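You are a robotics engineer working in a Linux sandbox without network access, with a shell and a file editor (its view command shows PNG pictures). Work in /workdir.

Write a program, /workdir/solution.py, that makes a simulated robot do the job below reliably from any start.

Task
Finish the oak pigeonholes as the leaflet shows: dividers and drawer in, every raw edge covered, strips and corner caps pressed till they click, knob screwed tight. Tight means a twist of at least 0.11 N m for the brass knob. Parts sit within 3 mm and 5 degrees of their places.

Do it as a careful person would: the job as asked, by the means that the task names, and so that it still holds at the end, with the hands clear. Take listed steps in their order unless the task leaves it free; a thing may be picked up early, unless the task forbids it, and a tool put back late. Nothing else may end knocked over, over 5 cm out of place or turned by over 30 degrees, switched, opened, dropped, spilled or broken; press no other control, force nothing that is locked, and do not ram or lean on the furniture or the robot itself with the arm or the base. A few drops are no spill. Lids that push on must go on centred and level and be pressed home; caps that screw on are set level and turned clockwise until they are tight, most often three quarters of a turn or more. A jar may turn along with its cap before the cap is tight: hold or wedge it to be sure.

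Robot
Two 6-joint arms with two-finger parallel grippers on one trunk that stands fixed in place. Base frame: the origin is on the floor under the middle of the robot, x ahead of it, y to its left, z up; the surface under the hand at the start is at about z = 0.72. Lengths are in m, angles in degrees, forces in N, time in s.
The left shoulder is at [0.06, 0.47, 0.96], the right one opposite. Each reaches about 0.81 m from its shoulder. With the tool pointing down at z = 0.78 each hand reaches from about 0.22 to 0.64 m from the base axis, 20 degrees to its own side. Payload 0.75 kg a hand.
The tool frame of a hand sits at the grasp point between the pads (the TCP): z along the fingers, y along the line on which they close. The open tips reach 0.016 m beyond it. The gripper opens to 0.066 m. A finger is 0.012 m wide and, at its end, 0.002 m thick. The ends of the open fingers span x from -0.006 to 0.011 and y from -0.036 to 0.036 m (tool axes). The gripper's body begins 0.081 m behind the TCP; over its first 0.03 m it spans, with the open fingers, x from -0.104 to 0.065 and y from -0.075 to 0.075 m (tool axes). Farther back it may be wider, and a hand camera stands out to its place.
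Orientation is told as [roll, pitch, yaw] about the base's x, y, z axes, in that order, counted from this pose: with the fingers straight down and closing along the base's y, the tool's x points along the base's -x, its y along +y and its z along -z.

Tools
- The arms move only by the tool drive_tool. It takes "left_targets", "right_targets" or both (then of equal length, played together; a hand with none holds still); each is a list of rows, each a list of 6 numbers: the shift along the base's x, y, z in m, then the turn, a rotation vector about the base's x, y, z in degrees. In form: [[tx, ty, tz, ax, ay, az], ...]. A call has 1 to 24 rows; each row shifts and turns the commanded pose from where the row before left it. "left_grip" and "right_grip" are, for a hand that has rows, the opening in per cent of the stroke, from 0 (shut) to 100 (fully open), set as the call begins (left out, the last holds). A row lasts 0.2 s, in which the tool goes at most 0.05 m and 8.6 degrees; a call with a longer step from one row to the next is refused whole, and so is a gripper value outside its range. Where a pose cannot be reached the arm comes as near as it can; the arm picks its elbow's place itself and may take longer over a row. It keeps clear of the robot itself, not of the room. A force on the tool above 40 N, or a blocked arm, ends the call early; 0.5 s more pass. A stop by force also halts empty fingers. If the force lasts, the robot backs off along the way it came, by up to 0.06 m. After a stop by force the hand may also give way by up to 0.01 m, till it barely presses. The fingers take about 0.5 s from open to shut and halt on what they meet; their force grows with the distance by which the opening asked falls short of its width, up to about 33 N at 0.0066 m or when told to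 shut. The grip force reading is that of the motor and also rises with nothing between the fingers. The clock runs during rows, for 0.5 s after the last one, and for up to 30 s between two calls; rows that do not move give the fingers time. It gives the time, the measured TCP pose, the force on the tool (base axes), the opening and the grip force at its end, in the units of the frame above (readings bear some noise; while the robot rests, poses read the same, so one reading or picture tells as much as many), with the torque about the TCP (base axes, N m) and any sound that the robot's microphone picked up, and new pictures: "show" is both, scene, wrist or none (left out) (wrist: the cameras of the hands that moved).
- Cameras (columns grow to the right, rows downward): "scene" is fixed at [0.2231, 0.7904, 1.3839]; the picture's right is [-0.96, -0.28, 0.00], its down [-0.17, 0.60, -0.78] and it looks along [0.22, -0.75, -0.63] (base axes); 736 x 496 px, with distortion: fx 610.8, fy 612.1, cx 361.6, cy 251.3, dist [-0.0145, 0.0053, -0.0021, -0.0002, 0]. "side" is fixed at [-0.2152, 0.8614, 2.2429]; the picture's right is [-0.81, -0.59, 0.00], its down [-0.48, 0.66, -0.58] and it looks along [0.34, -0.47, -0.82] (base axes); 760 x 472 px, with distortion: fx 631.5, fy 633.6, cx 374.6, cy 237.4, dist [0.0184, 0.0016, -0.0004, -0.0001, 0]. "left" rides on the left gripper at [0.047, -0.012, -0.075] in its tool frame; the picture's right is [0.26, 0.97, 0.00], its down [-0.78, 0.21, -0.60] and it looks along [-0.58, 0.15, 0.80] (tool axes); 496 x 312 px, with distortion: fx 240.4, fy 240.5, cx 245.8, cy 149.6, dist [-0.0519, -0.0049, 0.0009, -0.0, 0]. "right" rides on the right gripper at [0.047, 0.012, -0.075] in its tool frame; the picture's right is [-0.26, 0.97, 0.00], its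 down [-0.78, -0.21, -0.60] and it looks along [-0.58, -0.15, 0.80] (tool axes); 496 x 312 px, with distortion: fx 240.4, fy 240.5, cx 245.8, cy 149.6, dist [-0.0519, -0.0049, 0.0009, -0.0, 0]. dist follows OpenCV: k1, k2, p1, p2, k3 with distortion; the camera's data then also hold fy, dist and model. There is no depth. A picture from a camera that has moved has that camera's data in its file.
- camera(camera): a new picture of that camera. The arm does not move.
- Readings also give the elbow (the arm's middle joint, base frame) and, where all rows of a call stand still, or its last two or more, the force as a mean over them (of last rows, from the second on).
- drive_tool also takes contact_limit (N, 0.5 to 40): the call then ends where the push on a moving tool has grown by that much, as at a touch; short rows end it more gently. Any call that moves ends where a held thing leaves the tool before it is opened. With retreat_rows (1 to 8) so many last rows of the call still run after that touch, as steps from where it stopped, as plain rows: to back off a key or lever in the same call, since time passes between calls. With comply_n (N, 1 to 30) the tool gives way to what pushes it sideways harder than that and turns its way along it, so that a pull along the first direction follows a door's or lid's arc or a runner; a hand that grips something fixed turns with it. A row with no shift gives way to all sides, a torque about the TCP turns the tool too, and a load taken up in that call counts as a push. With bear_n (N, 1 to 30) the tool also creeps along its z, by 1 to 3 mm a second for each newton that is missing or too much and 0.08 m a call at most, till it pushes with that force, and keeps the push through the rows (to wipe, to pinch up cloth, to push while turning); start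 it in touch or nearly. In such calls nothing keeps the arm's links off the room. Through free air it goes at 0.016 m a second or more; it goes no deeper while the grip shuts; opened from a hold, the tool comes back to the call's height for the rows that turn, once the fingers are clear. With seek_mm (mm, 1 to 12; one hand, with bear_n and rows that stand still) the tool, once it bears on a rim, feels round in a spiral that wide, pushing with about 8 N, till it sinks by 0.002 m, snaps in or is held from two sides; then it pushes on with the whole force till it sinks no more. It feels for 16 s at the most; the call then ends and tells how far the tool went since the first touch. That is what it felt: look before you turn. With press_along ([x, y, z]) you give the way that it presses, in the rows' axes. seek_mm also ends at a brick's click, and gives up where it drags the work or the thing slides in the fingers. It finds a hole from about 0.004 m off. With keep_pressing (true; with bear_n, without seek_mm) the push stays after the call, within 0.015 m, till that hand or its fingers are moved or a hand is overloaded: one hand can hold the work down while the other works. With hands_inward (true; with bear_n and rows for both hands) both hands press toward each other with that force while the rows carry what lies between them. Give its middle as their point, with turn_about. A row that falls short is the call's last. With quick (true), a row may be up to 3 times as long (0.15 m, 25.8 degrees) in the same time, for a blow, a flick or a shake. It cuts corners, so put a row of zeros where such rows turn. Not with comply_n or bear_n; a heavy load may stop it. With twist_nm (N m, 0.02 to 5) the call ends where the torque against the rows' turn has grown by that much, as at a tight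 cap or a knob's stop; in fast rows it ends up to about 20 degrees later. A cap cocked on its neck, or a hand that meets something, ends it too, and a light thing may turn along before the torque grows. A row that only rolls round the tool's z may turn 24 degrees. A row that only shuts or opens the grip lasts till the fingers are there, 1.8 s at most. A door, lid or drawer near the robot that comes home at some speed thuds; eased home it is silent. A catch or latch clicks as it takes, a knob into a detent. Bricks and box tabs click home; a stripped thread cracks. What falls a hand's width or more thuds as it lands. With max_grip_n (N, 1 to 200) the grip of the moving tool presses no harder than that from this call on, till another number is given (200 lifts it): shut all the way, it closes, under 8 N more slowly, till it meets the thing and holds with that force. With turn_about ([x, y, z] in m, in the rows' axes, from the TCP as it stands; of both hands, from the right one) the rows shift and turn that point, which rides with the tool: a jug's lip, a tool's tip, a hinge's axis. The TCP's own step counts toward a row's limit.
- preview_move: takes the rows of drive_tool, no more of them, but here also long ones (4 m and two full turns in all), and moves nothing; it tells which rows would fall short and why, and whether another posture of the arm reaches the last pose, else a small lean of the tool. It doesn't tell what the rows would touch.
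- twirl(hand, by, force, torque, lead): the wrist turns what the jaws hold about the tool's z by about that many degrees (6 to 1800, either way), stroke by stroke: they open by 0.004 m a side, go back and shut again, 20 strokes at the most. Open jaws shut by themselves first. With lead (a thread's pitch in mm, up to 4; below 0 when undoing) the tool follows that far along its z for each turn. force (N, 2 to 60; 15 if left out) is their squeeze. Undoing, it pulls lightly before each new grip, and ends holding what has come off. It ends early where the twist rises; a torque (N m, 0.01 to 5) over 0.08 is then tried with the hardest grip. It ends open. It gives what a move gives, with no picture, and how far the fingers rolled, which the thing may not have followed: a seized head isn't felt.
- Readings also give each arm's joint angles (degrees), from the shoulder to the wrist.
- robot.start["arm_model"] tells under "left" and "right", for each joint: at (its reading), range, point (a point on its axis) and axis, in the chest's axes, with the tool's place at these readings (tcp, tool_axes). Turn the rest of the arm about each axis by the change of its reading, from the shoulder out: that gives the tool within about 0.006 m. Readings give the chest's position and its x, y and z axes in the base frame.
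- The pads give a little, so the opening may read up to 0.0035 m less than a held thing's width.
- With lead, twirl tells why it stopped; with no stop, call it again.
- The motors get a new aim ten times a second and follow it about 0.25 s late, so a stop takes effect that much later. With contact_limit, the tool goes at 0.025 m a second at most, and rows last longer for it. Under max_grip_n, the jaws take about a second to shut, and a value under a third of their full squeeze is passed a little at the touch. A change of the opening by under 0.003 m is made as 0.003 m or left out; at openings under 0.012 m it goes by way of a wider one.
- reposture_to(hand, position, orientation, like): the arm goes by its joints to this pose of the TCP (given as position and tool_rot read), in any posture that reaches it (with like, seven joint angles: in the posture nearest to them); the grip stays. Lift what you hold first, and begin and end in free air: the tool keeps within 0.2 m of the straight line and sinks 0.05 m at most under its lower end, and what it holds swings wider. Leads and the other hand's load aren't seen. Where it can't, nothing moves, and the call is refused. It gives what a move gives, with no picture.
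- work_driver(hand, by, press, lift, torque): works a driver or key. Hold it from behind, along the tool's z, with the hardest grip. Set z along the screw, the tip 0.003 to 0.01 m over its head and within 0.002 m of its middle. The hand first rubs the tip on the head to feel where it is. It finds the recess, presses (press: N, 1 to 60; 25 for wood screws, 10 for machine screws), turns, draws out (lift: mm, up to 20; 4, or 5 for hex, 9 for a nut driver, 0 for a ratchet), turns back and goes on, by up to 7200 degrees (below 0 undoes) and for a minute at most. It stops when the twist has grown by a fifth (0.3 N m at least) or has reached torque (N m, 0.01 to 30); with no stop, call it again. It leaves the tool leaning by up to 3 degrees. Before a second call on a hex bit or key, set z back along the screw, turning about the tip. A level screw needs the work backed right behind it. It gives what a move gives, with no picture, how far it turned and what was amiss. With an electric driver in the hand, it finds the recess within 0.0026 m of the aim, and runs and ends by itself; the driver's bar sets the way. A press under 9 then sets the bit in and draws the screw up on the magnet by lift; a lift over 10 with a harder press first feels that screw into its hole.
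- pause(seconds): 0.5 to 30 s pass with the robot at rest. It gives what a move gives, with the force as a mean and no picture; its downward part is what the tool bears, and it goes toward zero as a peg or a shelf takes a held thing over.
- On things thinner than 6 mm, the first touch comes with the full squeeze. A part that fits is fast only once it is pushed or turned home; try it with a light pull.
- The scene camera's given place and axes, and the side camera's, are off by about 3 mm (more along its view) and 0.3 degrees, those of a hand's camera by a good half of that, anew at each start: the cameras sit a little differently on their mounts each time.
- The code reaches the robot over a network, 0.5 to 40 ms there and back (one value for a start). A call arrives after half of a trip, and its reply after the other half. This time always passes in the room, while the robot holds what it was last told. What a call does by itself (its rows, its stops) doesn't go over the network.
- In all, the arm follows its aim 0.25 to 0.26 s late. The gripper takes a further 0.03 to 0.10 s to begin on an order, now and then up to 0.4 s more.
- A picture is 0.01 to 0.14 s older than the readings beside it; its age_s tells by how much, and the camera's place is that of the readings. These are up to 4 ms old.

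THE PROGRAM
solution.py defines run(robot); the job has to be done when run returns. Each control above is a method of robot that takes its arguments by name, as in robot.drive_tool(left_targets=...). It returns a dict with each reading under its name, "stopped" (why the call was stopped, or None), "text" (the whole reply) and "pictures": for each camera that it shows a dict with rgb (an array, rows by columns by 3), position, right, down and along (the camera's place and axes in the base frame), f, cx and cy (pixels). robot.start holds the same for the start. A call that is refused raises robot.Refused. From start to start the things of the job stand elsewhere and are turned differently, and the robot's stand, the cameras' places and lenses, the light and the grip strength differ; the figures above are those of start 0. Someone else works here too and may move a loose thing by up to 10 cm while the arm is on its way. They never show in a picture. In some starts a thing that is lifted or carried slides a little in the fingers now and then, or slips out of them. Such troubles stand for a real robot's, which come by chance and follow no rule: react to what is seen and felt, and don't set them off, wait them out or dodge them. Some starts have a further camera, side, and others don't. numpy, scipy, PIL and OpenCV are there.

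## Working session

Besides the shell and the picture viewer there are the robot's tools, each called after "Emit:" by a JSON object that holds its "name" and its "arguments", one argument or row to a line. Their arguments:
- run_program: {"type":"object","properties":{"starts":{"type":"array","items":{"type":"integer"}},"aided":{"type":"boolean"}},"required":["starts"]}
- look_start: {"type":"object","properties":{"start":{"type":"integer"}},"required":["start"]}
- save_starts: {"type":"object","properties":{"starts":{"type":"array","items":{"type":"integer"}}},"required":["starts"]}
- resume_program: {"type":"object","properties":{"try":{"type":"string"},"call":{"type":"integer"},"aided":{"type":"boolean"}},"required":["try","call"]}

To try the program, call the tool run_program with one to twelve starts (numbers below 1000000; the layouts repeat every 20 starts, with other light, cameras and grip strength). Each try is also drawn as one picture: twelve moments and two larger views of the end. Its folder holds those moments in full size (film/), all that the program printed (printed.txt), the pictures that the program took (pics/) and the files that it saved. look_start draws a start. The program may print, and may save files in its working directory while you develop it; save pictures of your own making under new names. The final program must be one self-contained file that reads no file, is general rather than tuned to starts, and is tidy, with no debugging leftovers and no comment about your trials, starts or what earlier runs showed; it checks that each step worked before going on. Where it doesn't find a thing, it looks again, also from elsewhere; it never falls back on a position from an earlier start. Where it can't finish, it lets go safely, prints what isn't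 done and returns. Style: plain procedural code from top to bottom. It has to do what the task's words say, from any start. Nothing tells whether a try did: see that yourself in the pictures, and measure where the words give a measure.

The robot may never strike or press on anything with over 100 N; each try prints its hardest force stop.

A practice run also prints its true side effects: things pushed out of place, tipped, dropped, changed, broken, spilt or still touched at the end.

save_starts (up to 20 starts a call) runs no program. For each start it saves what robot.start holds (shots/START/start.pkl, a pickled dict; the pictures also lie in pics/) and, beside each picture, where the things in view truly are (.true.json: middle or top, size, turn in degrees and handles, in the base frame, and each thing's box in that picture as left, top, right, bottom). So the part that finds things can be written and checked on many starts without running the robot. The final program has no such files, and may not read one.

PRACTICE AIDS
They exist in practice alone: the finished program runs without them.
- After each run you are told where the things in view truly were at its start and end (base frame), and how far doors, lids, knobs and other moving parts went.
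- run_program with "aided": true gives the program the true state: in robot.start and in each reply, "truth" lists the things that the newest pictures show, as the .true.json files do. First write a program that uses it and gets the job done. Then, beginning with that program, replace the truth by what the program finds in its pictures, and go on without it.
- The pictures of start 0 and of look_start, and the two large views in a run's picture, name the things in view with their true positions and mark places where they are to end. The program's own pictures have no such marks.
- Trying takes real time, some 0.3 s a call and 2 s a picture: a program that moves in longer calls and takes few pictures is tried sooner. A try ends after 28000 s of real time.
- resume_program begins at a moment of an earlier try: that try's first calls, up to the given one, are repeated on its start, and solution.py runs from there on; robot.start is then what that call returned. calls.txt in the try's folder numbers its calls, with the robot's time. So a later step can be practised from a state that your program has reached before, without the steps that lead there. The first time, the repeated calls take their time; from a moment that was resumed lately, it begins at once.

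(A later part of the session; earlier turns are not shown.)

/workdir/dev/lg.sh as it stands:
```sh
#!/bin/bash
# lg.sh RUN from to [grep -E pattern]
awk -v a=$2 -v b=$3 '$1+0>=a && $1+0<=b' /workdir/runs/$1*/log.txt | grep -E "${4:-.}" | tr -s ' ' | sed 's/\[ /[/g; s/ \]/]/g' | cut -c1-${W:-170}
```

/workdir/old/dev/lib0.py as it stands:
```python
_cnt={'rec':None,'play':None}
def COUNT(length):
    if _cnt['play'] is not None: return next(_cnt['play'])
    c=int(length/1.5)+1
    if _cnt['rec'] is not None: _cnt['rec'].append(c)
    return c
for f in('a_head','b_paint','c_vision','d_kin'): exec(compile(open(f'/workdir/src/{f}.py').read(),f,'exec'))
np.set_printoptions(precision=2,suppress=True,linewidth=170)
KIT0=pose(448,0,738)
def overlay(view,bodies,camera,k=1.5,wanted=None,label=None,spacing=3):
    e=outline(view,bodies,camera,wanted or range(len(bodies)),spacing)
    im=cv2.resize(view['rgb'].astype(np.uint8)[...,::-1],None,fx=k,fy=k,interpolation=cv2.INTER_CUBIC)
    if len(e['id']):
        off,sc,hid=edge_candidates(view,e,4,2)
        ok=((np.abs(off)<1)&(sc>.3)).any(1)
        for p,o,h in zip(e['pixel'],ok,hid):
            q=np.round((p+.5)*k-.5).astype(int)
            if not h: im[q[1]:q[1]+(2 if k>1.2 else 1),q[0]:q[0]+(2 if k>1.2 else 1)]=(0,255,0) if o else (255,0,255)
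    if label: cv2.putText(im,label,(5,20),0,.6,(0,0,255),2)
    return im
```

```bash
cd /workdir; cat src/c_vision.py src/b_paint.py; cat dev/view.py
```

```text
# ---------------------------------------------------------------- pictures

def read_picture(picture):
    """What the matching needs of a picture: lens, stated pose, colours, the robot's own pixels."""
    rgb = np.asarray(picture["rgb"], np.float32)
    soft = cv2.GaussianBlur(rgb, (0, 0), 1.3)
    red, green, blue = soft[..., 0], soft[..., 1], soft[..., 2]
    robot = ((red < 75) & (red - blue < 0.30 * red + 2.5)).astype(np.uint8)
    robot = cv2.morphologyEx(robot, cv2.MORPH_OPEN, np.ones((5, 5), np.uint8))
    stated = np.eye(4)
    stated[:3, :3] = Rotation.from_matrix(np.array([picture[k] for k in ("right", "down", "along")]).T).as_matrix()
    stated[:3, 3] = np.array(picture["position"]) * 1000
    return {"rgb": rgb, "stated": stated, "size": np.array(rgb.shape[1::-1]),
            "robot": cv2.dilate(robot, np.ones((3, 3), np.uint8)).astype(np.float32),
            "f": np.array([picture["f"], picture.get("fy", picture["f"])]),
            "centre": np.array([picture["cx"], picture["cy"]]),
            "dist": np.array(picture.get("dist", np.zeros(5)), float)}


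def distort(view, xy):
    k1, k2, p1, p2, k3 = view["dist"]
    x, y = xy[..., 0], xy[..., 1]
    r2 = np.minimum(x * x + y * y, 3.0)
    gain = 1 + r2 * (k1 + r2 * (k2 + r2 * k3))
    return np.stack([x * gain + 2 * p1 * x * y + p2 * (r2 + 2 * x * x),
                     y * gain + 2 * p2 * x * y + p1 * (r2 + 2 * y * y)], -1)


def project(view, points):
    """Pixels of points that are given in the camera's frame."""
    return distort(view, points[..., :2] / np.maximum(points[..., 2:], 1.0)) * view["f"] + view["centre"]


def rays_of(view, pixels):
    wanted = (pixels - view["centre"]) / view["f"]
    xy = wanted.copy()
    for _ in range(7):
        xy += wanted - distort(view, xy)
    return np.concatenate([xy, np.ones_like(xy[..., :1])], -1)


def sample(image, pixels):
    flat = np.asarray(pixels, np.float32).reshape(len(pixels), -1, 2)
    out = [cv2.remap(image, part[..., 0], part[..., 1], cv2.INTER_LINEAR, borderMode=cv2.BORDER_REPLICATE)
           for part in np.array_split(flat, len(flat) // 30000 + 1)]
    return np.concatenate(out).reshape(pixels.shape[:-1] + image.shape[2:])


def in_frame(view, pixels, margin):
    return np.all((pixels > margin) & (pixels < view["size"] - 1 - margin), -1)


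# ---------------------------------------------------------------- drawing the kit

def slabs(origin, inverse, lo, hi):
    a, b = (lo - origin) * inverse, (hi - origin) * inverse
    return np.minimum(a, b), np.maximum(a, b)


def cast(bodies, camera, rays):
    """Depth and paint that each ray of the camera meets first, and the index of that body."""
    depth = np.full(len(rays), 1e9)
    paint = np.full(len(rays), NOTHING)
    owner = np.full(len(rays), -1)
    for index, (shape, T) in enumerate(bodies.values()):
        local = inv(T) @ camera
        origin, way = local[:3, 3], rays @ local[:3, :3].T
        inverse = 1 / np.where(np.abs(way) < 1e-9, 1e-9, way)
        for lo, hi, paints, cuts, _ in shape["blocks"]:
            near, far = slabs(origin, inverse, lo, hi)
            enter, leave = near.max(1), far.min(1)
            hit = np.flatnonzero((enter < leave) & (enter > 0) & (enter < depth))
            if not len(hit):
                continue
            enter, leave, met = enter[hit], leave[hit], paints[near[hit].argmax(1)]
            for cut_lo, cut_hi, cut_paints in cuts:
                near, far = slabs(origin, inverse[hit], cut_lo, cut_hi)
                inside = (near.max(1) < enter + 1e-4) & (far.min(1) > enter)
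                enter = np.where(inside, far.min(1), enter)
                met = np.where(inside, cut_paints[far.argmin(1)], met)
            good = (enter < leave - 1e-4) & (enter < depth[hit])
            depth[hit[good]], paint[hit[good]], owner[hit[good]] = enter[good], met[good], index
        for top, radius, height, paints, _ in shape["drums"]:
            off, square = origin - top, np.sum(way[:, :2] ** 2, 1) + 1e-12
            middle = -way[:, :2] @ off[:2] / square
            half = np.sqrt(np.maximum(middle ** 2 - (off[:2] @ off[:2] - radius ** 2) / square, 0))
            near, far = slabs(off[2], inverse[:, 2], -height - 1e-3, 0.0)
            enter = np.maximum(middle - half, near)
            good = (enter < np.minimum(middle + half, far)) & (enter > 0) & (enter < depth + 0.3)
            depth[good], owner[good] = enter[good], index
            paint[good] = np.where(middle - half > near, *paints)[good]
    return depth, paint, owner


def outline(view, bodies, camera, wanted, spacing):
    """Points along the visible edges of the wanted bodies, with the change of colour across each."""
    found = []
    for name in wanted:
        index, (shape, T) = list(bodies).index(name), bodies[name]
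        to_camera = inv(camera) @ T
        points = apply(to_camera, shape["points"])
        pixels = project(view, points)
        along = project(view, points + shape["steps"] @ to_camera[:3, :3].T) - pixels
        length = np.hypot(*along.T) + 1e-9
        chosen = shape["lottery"] < length / spacing
        ids = np.flatnonzero(chosen & (points[:, 2] > 15) & in_frame(view, pixels, 2))
        along = along[ids] / length[ids, None]
        found.append((np.full(len(ids), index), ids, points[ids], pixels[ids], along[:, ::-1] * [1, -1],
                      apply(to_camera, shape["points"][ids] - rounding(shape, ids, inv(to_camera)[:3, 3]))))
    body, ids, sharp, pixels, normal, points = (np.concatenate(column) for column in zip(*found))
    probes = pixels + np.array([-0.35, 0.35, -1.6, 1.6])[:, None, None] * normal
    depth, paint, owner = (a.reshape(4, -1) for a in cast(bodies, camera, rays_of(view, probes.reshape(-1, 2))))
    slack = 1.0 + 0.012 * sharp[:, 2]
    own = (owner[:2] == body) & (np.abs(depth[:2] - sharp[:, 2]) < slack)
    seen = own.any(0) & (depth[:2].min(0) > sharp[:, 2] - 2 * slack) & (paint[0] != paint[1])
    seen &= (paint[2] == paint[0]) & (paint[3] == paint[1]) & (paint[:2] != ROBOT).all(0)
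    edges = {"body": body, "id": ids, "point": points, "normal": normal, "before": paint[0], "after": paint[1],
             "pixel": project(view, points)}
    return {key: value[seen] for key, value in edges.items()}


def rounding(shape, ids, eye):
    """How far the visible line of a rounded edge lies inside the sharp corner."""
    a, b = shape["faces"][ids, 0], shape["faces"][ids, 1]
    to_eye = eye - shape["points"][ids]
    ea, eb = np.sum(to_eye * a, 1, keepdims=True), np.sum(to_eye * b, 1, keepdims=True)
    way = np.where(ea * eb < 0, np.abs(eb) * a + np.abs(ea) * b, a + b)
    way /= np.linalg.norm(way, axis=1, keepdims=True) + 1e-9
    return shape["radii"][ids, None] * (a + b - way)


# ---------------------------------------------------------------- matching edges

def expected_change(edges):
    """The change of brightness and hue across each edge; none can be told between two glossy faces."""
    paints = np.array([edges["before"], edges["after"]])
    change = np.diff(np.log(COLOURS[paints] + 12), axis=0)[0] @ COLOUR_AXES.T
    change[np.isin(paints, BRASSES).all(0) | np.isin(paints, VENEERS).all(0)] = 0
    return change


def likeness(change, expected):
    """How well the changes of colour seen along each line agree with the one expected there (0 to 1)."""
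    size = np.linalg.norm(expected, axis=1)[:, None] + 1e-9
    along = np.maximum(np.einsum("nsk,nk->ns", change, expected) / size, 0)
    agreement = along / (np.linalg.norm(change, axis=2) + 1e-6)
    return np.tanh(along / (0.45 * size + 0.1)) * agreement ** 2 * (size > MIN_HUE_CONTRAST)


def edge_profiles(view, edges, reach):
    """How well each step across each edge fits the colours that should meet there (0 to 1)."""
    steps = np.arange(-reach - 1.5, reach + 1.6, 0.5)
    normal = edges["normal"][:, None]
    line = edges["pixel"][:, None] + steps[:, None] * normal
    tangent = normal[..., ::-1] * [1, -1]
    colour = sum(sample(view["rgb"], line + k * tangent) for k in (-1.5, -0.5, 0.5, 1.5)) / 4
    colour = ndimage.gaussian_filter1d(colour, 1.0, axis=1)
    before, after = colour[:, :-6], colour[:, 6:]
    change, expected = (np.log(after + 12) - np.log(before + 12)) @ COLOUR_AXES.T, expected_change(edges)
    # Shadows and gloss can reverse the change of brightness, but leave that of hue.
    fit = np.maximum(likeness(change, expected), 0.9 * likeness(change * (0.15, 1, 1), expected * (0, 1, 1)))
    slope = np.linalg.norm(colour[:, 4:-2] - colour[:, 2:-4], axis=2)
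    blind = (sample(view["robot"], line) > 0) | ~in_frame(view, line, 1)
    blind = ndimage.maximum_filter1d(blind, 7, axis=1)[:, 3:-3]
    return steps[3:-3], np.where(blind, 0, fit), slope, blind


def edge_candidates(view, edges, reach, count):
    """The best few places across each edge: offsets in pixels, their fit, and whether the edge is hidden."""
    steps, fit, slope, blind = edge_profiles(view, edges, reach)
    left, mid, right = slope[:, :-2], slope[:, 1:-1], slope[:, 2:]
    score = np.where((mid > left) & (mid >= right), fit[:, 1:-1], 0)
    offset = steps[1:-1] + 0.25 * np.clip((left - right) / np.minimum(left + right - 2 * mid, -1e-6), -1, 1)
    best = np.argsort(-score, 1)[:, :count]
    return np.take_along_axis(offset, best, 1), np.take_along_axis(score, best, 1), blind[:, len(steps) // 2]


def edge_jacobian(view, edges, frame):
    """Pixels that each edge moves across itself per step of a frame (given in the camera's) that carries it."""
    points = edges["point"]
    pull = np.stack([np.sum((project(view, points + 0.01 * axis) - edges["pixel"]) * edges["normal"], 1) / 0.01
                     for axis in np.eye(3)], 1) @ frame[:3, :3]
    return np.c_[pull, np.radians(np.cross(apply(inv(frame), points), pull))]


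def solve_edges(jacobian, offsets, scores, mean, prior, search):
    """The step that lays most edges on candidates, and the information gained."""
    values, vectors = np.linalg.eigh(prior)
    root = vectors * np.sqrt(np.maximum(values, 0))
    J, offsets = jacobian @ root, offsets - (jacobian @ mean)[:, None]
    sway = np.sqrt(np.mean(np.sum(J * J, 1)))
    starts = np.linalg.lstsq(root, -mean, rcond=1e-6)[0][None]
    widths = [1.2, 0.8, 0.6, 0.6]
    if search:
        starts = np.r_[starts, np.random.default_rng(0).normal(size=(search, len(mean)))]
        widths = list(np.geomspace(max(0.3 * sway, 1.5), 0.8, 9)) + [0.6]
    for width in widths:
        miss = offsets - (starts @ J.T)[..., None]
        near = scores * np.exp(-0.5 * (miss / width) ** 2)
        merit = EDGE_WORTH * near.max(2).sum(1) - 0.5 * np.sum(starts ** 2, 1)
        keep = np.argsort(-merit)[:max(12, len(starts) // 4)]
        share = near[keep] / (near[keep].sum(2, keepdims=True) + 0.25) * scores * EDGE_WORTH / width ** 2
        weight = share.sum(2)
        H = (J.T * weight[:, None]) @ J + np.eye(len(mean))
        starts = np.linalg.solve(H, ((share * offsets).sum(2) @ J)[..., None])[..., 0]
    return mean + root @ starts[0], (jacobian.T * weight[0]) @ jacobian


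def match(view, bodies, camera, wanted, frame, prior, carried):
    """Corrects a frame (given in the kit's) so that the wanted bodies' edges fit the picture.

    The frame carries the camera or the wanted bodies.  Gives the step in that
    frame, the information on it, and how many edge points fit and are in view.
    """
    total = np.eye(4)
    rounds = [(True, 8.0), (True, 6.0), (False, 4.0), (False, 4.0)]
    for number, (search, spacing) in enumerate(rounds):
        motion = frame @ total @ inv(frame)
        eye = motion @ camera if carried == "camera" else camera
        placed = {name: (shape, motion @ T if carried == "bodies" and name in wanted else T)
                  for name, (shape, T) in bodies.items()}
        edges = outline(view, placed, eye, wanted, spacing)
        distinct = np.linalg.norm(expected_change(edges), axis=1) > MIN_CONTRAST
        edges = {key: value[distinct] for key, value in edges.items()}
        if len(edges["id"]) < 6:
            return np.zeros(6), np.zeros((6, 6)), 0, 0
        jacobian = edge_jacobian(view, edges, inv(eye) @ frame @ total) * (-1 if carried == "camera" else 1)
        sway = np.sqrt(np.mean(np.sum(jacobian @ prior * jacobian, 1)))
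        reach = np.ceil(np.clip(3 * sway, 4, [60, 10, 4, 4][number]))
        offsets, scores, hidden = edge_candidates(view, edges, reach, int(2 + reach // 12))
        tries = int(np.clip(8 * sway ** 1.5, 20, 600) if number == 0 else 20) if search else 0
        step, info = solve_edges(jacobian, offsets, scores, -to_step(total), prior, tries)
        total = total @ from_step(step)
    fits = ((np.abs(offsets - (jacobian @ step)[:, None]) < 1.0) & (scores > 0.3)).any(1)
    return to_step(total), info, int(fits.sum()), int(np.sum(~hidden | fits))


# ---------------------------------------------------------------- paints and shapes

(NOTHING, ROBOT, TABLE, BOARD, BOARD_SIDE, BRACKET, REST, OAK, RAW, RAW_SIDE, SLOT, HOLE, WHITE, LABEL,
 STRIP, STRIP_SIDE, BRASS, BRASS_SIDE, FRONT, GREY, INSIDE) = range(21)
COLOURS = np.array([(133, 114, 90), (30, 28, 26), (124, 89, 59), (131, 98, 66), (101, 70, 43), (117, 83, 54),
                    (46, 30, 16), (68, 44, 26), (181, 139, 93), (112, 80, 50), (90, 62, 36), (38, 22, 10),
                    (184, 160, 137), (209, 171, 102), (105, 67, 42), (54, 32, 15), (139, 92, 24), (103, 60, 10),
                    (127, 88, 58), (135, 112, 93), (74, 62, 50)], float)
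COLOUR_AXES = np.array([(0.33, 0.34, 0.33), (2.0, -2.0, 0.0), (0.5, 0.5, -1.0)])
BRASSES, VENEERS = (BRASS, BRASS_SIDE), (STRIP, STRIP_SIDE)
MIN_CONTRAST, MIN_HUE_CONTRAST = 0.3, 0.2
EDGE_WORTH = 0.5


def block(a, b, paints, cuts=(), radius=0.0):
    """A box between two corners, with the paints of its x, y and z faces and the boxes cut out of it."""
    cuts = [(np.minimum(p, q), np.maximum(p, q), np.array(inner)) for p, q, inner in cuts]
    return np.minimum(a, b), np.maximum(a, b), np.array(paints), cuts, radius


def drum(top, radius, height, paints, rounded=0.0):
    """An upright cylinder under the middle of its top, with the paints of its wall and its top."""
    return np.array(top, float), radius, height, paints, rounded


def box_lines(corners, radius):
    for axis in range(3):
        u, v = (axis + 1) % 3, (axis + 2) % 3
        length = corners[1, axis] - corners[0, axis]
        if not 2 * radius + 1 < length < 2000:
            continue
        count = int(length / 1.5) + 1
        for i, j in ((0, 0), (0, 1), (1, 0), (1, 1)):
            points = np.zeros((count, 3))
            points[:, u], points[:, v] = corners[i, u], corners[j, v]
            points[:, axis] = corners[0, axis] + radius + (np.arange(count) + 0.5) / count * (length - 2 * radius)
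            faces = [np.eye(3)[u] * (2 * i - 1), np.eye(3)[v] * (2 * j - 1)]
            yield (points, np.tile(np.eye(3)[axis] * length / count, (count, 1)), np.tile(faces, (count, 1, 1)),
                   np.full(count, radius))


def drum_lines(top, radius, height, _, rounded):
    angle = np.arange(48) * np.pi / 24
    out, up = np.c_[np.cos(angle), np.sin(angle), 0 * angle], np.tile([0.0, 0.0, 1.0], (48, 1))
    for drop, way in {0: 1, height: -1}.items():
        yield (top + radius * out - drop * up, np.cross(up, out) * radius * np.pi / 24, np.stack([out, way * up], 1),
               np.full(48, rounded))
    for drop in np.arange(rounded + 0.75, height - rounded, 1.5):
        yield top + radius * out - drop * up, up, np.stack([out, out], 1), np.zeros(48)


def make_shape(blocks, drums=(), solids=None):
    """A rigid shape of blocks and drums, with points along all its edges and the boxes that a hand must avoid."""
    if solids is None:
        solids = [one[:2] for one in blocks] + [(top - (r, r, h), top + (r, r, 0)) for top, r, h, _, _ in drums if h]
    boxes = {}
    for lo, hi, _, cuts, radius in blocks:
        boxes[tuple(lo), tuple(hi)] = radius
        boxes.update({(tuple(p), tuple(q)): 0.0 for p, q, _ in cuts})
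    lines = [line for corners, radius in boxes.items() for line in box_lines(np.array(corners, float), radius)]
    lines += [line for one in drums for line in drum_lines(*one)]
    points, steps, faces, radii = (np.concatenate(column) for column in zip(*lines))
    return {"blocks": blocks, "drums": drums, "points": points, "steps": steps, "faces": faces, "radii": radii,
            "lottery": np.arange(len(points)) * 0.618034 % 1, "solids": [np.sort(box, 0) for box in solids]}
import sys; sys.path.insert(0,'/workdir/dev')
from lib0 import *
run=sys.argv[1]; k=float(sys.argv[2]); cols=int(sys.argv[3]); Rp=replies(run); S=states(run); ims=[]
args=sys.argv[4:]
crop=None
if args and args[0].startswith('crop='): crop=[int(x) for x in args.pop(0)[5:].split(',')]
ids=[]
for a in args:
    raw=a.endswith('r'); a=a.rstrip('r')
    if '-' in a:
        lo,hi=map(int,a.split('-')); ids+=[(n,raw) for n in sorted(Rp) if lo<=n<=hi and Rp[n][2]['pictures']]
    else: ids.append((int(a),raw))
for n,raw in ids:
    for h,p in Rp[n][2]['pictures'].items():
        if raw or n not in S or h not in('left','right'):
            im=cv2.resize(p['rgb'][...,::-1],None,fx=k,fy=k,interpolation=cv2.INTER_CUBIC)
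        else:
            c=fatten(S[n]); a=c['arms'][h]
            im=overlay(hand_view(a,p),c['bodies'],tool_pose(a)@a['mount'],k)
        if crop: im=im[int(crop[1]*k):int(crop[3]*k),int(crop[0]*k):int(crop[2]*k)].copy()
        cv2.putText(im,f'{n}{h[0]}',(5,20),0,.6,(0,0,255),2); ims.append(im)
grid(ims,cols)
```

```bash
cd /workdir; python3 dev/view.py 029_start36 1.6 2 120 120r 131 131r
```

```text
(no output)
```

View /workdir/tmp/m.png

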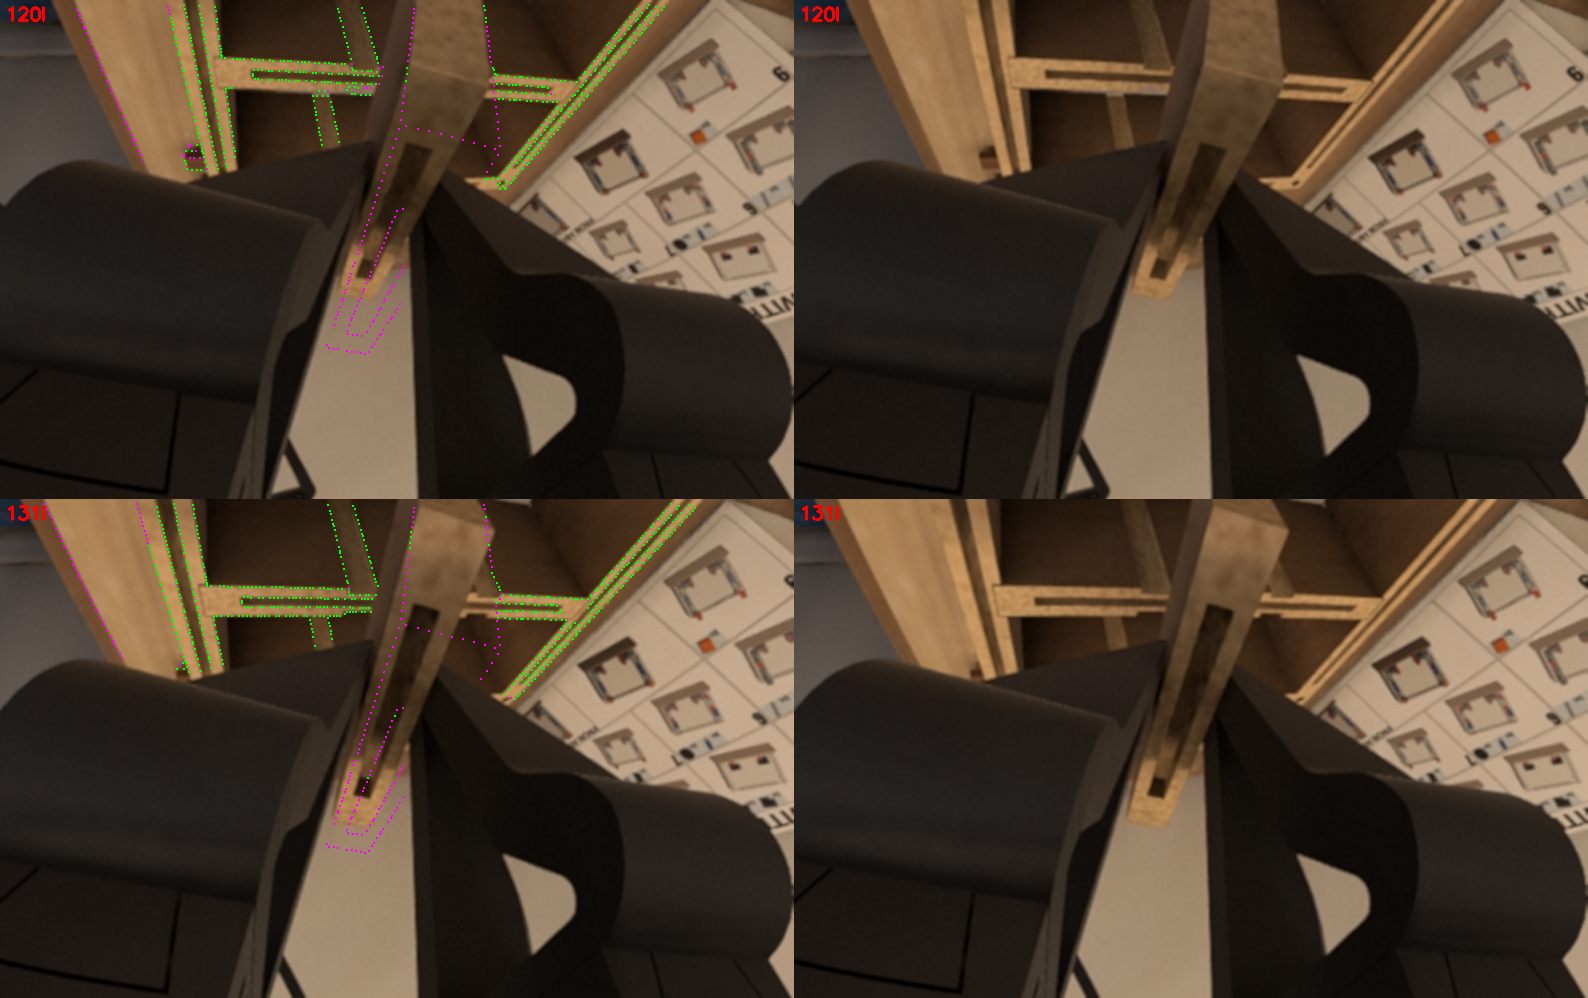

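```bash
cd /workdir; W=220 dev/lg.sh 029_start35 655 740 'PLAN|grip|level|entered|SLID|\*\*\*|CHECK|held|see|search' | head -60; echo; W=220 dev/lg.sh 029_start38 595 740 | head -70
```

```text
657 see drawer [0. 0. 0. 0. 0. 0.] 0 0
659 see drawer [-0.21 1.07 0.09 0. -0. 0.64] 17 24
663 grip drawer 53.3 [-0.34 0.3 -0.18 -0. -0.08 0.29]
665 *** drive_tool ['heard: thud', 'stopped in row 7 (left hand): the held thing left the tool; the commanded pose is now the measured one']
665 PLAN drawer ('left', 8, 0, 20, 0, 0, [417, 556]) True
667 see drawer [0. 0. 0. 0. 0. 0.] 0 0
669 see drawer [-0.61 0.48 -0. -0. -0. 0.23] 3 37
671 search drawer [-123.55 341.2 92.02 0. -0. 2.16] 30 92
671 search drawer [-123.53 341.23 92.02 0.01 0. -177.91] 28 104
671 search drawer [-114.59 341.54 92.02 0. -0. 2.15] 34 101
671 search drawer [-115.25 341.53 92.02 0.01 0. -177.88] 27 108
671 search drawer [-97.6 342.17 92.03 0. -0.01 2.1] 41 97
671 search drawer [-96.81 342.19 92.03 0.02 -0.01 -177.89] 29 100
671 search drawer [-92.04 342.42 92.02 0. -0.02 2.17] 41 97
671 search drawer [-92.83 342.31 92.03 0.01 -0. -178.03] 25 95
671 search drawer [-91.14 342.43 92.02 0.01 0.01 2.08] 39 97
671 search drawer [-87.41 342.52 92.02 0.01 -0. -178.02] 23 99
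673 search drawer [67.2 94.43 92.01 -0. 0. 90.23] 18 21
673 search drawer [67.2 94.4 92.01 -0. -0. -89.82] 17 20
673 search drawer [67.27 108.4 92. -0. 0. 89.17] 9 19
673 search drawer [67.26 108.42 92. -0. -0. -91.03] 8 18
673 search drawer [-83.62 297. 92. 0. 0. 90.88] 0 0
673 search drawer [-83.62 297. 92. 0. 0. -89.12] 0 0
673 search drawer [-28.06 298.51 92. -0. -0. 91.31] 5 40
673 search drawer [-28.56 297.85 92. -0. 0. -87.71] 43 88
673 search drawer [-80.89 230.33 92. -0. 0. 4.19] 1 37
673 search drawer [-80.1 229.36 92. 0. -0. -177.45] 34 87
675 search drawer [-93.67 256.96 92.01 -0.01 -0. 2.07] 27 96
675 search drawer [-93.64 256.95 92.01 0. -0.01 -177.86] 27 102
675 search drawer [-26.52 280.04 92.01 -0. 0. 91.07] 27 91
675 search drawer [-26.19 280.04 92.01 -0. -0. -88.86] 25 62
675 search drawer [-92.8 239.03 92. 0.01 0. 2.85] 15 96
675 search drawer [-92.69 238.95 92. -0. 0. -177.13] 15 57
675 search drawer [63.1 310.78 92.01 -0. -0.01 -0.24] 27 109
675 search drawer [59.78 310.84 91.99 0. -0.01 179.76] 25 124
675 search drawer [67.03 95.68 91.97 0. 0.01 89.81] 18 28
675 search drawer [66.98 95.68 91.97 -0.01 0. -90.32] 18 27
677 search drawer [-138.37 340.58 92.01 0. 0. 3.21] 28 97
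677 search drawer [-137.42 338.55 92.01 -0.01 0. -178.65] 10 73
677 search drawer [-117.45 282.57 91.99 -0. -0.01 1.92] 30 140
677 search drawer [-117.45 282.35 91.99 0. -0.01 -178.07] 31 105
677 search drawer [-117.06 270.72 91.99 0. -0. 2.29] 37 89
677 search drawer [-117.07 270.94 91.99 0. 0.01 -177.59] 29 99
677 search drawer [-130.92 341.27 92.02 0. -0.01 2.03] 36 149
677 search drawer [-129.37 341.33 92.02 0.01 -0. -179.97] 7 93
677 search drawer [28.26 335.91 91.99 0.02 -0. -0.31] 29 97
677 search drawer [28.09 335.31 91.99 0. -0. 179.9] 9 72
679 search drawer [-1.27 94.45 92.01 -0.01 0. 89.77] 34 49
679 search drawer [-1.27 94.46 92.01 -0. -0.01 -90.21] 32 57
679 search drawer [-27.17 303.73 92.01 0. -0. 90.42] 24 100
679 search drawer [-25.97 303.71 92.01 0. 0. -89.45] 25 74
679 search drawer [-15.7 336.6 91.98 0.09 -0. -0.21] 53 96
679 search drawer [-15.7 335.56 91.99 -0. -0.02 179.82] 28 66
679 search drawer [-14.06 281.89 92. 0. 0. -179.46] 2 50
679 search drawer [-16.47 282.2 92. 0. 0. -0.6] 0 90
679 search drawer [-25.56 265.62 92. -0. -0. 90.91] 0 37
679 search drawer [-25.52 266.2 92. 0. 0. -89.12] 0 0
679 PLAN drawer ('left', 8, 0, 20, 0, 0, [353, 556]) True
686 grip drawer 0.0 [-0.12 0.37 -0.42 -0.14 0. 0.28]
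688 PLAN drawer ('left', 8, 0, 20, 0, 0, [353, 556]) True

595 guide [0. 0. -6.] [-0.95 -0.08 -5.71 -0.27 -0.27 -0.4] [-0.5, -0.7, 19.9]
596 *** drive_tool ['heard: snap']
596 guide [0. 0. -6.] [-0.83 0.13 -6.23 -0.37 -0.47 -0.57] [2.3, -3.7, 22.9]
596 pressed left divider strip 20 snap [0.72 0.04 -0.57] 6.23
597 guide [0. 0. -6.] [-1.05 0.18 -6.24 -0.08 -0.47 -0.58] [-4.8, 3.2, 3.0]
599 move left [-0.49 -0.14 -0.38 0.16 0.11 -0.32]
599 == CHECK left divider strip clock 958.2 real 1272 cpu 53
599 PLAN middle divider strip ('right', 6.4, 0, 10, 0, 0, [484, 559]) True
600 move left [-0.84 -2.06 -0.24 0.3 0.1 -0.2]
601 move right [-0.55 -0.93 -3.71 -0.25 0.64 -0.06]
602 hand right [-0.39 -0.06 0.15 -0. 0.02 0.04] 81 135 
602 see middle divider strip [0.03 0.26 0. 0. -0. -0.14] 32 42
602 see drawer [0. 0. 0. 0. 0. 0.] 0 0
603 move right [0.07 -0.7 1. 0.28 -0.28 -0.04]
604 hand right [0.49 -0.11 -0.6 -0.04 -0.09 -0.01] 93 180 
604 see middle divider strip [-0.07 -0.1 -0.01 -0. 0.01 0.08] 35 44
604 see drawer [0. 0. 0. 0. 0. 0.] 0 0
605 move right [1.83 0.34 1.26 0.03 0.01 -0.19]
606 hand right [0.17 -0.28 -0.07 -0.03 -0.08 -0.02] 111 228 
607 move right [0.85 0.92 1.63 0.05 -0.01 -0.32]
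608 grip middle divider strip 10.8 [0.95 0.72 2.32 0.05 -0.2 -0.01]
609 move right [-1.72 0.23 0.53 -0.19 0.21 0.04]
610 *** drive_tool ['stopped in row 15 (right hand): the held thing left the tool; the commanded pose is now the measured one']
610 PLAN middle divider strip ('right', 6.4, 0, 10, 0, 0, [485, 559]) True
611 move right [-0.39 -1.99 -3.39 0.01 0.13 0.03]
612 hand right [0.03 0.2 0.24 -0.01 0.03 -0.03] 54 87 
612 see middle divider strip [-1.16 -0.4 -0.01 -0. 0. -0.28] 14 39
613 move right [-0.15 1.69 -1.42 0.18 -0.01 0.02]
614 hand right [2.98 -1.7 2.72 0.03 -0.08 -0.04] 216 348 
614 search middle divider strip [109.3 -357.7 14. 0. 0. 0.] 0 0
614 search middle divider strip [109.3 -357.7 14. 0. 0. 180.] 0 0
614 search middle divider strip [76.89 -207.79 13.97 0.01 -0. -0.23] 33 37
614 search middle divider strip [76.34 -207.9 13.98 0. 0.02 -179.77] 28 37
614 search middle divider strip [76.4 -246.52 14. -0. 0. 179.61] 17 19
614 search middle divider strip [76.4 -246.54 14. -0. -0. -0.41] 15 16
614 search middle divider strip [66.02 -207.88 13.97 -0. -0.02 179.86] 27 37
614 search middle divider strip [66.86 -207.78 13.97 0.01 -0. -0.33] 35 39
614 search middle divider strip [56.3 -246.42 14. -0. 0. 179.8] 18 22
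614 search middle divider strip [56.77 -246.45 14. -0. -0. -0.28] 17 19
614 == CHECK failed clock 985.3 real 1296 cpu 56
616 move left [-1.12 -1.65 -0.11 0.11 -0.02 -0.59]
618 move right [-0.87 -0.39 1.39 0.04 0.08 0.08]
```

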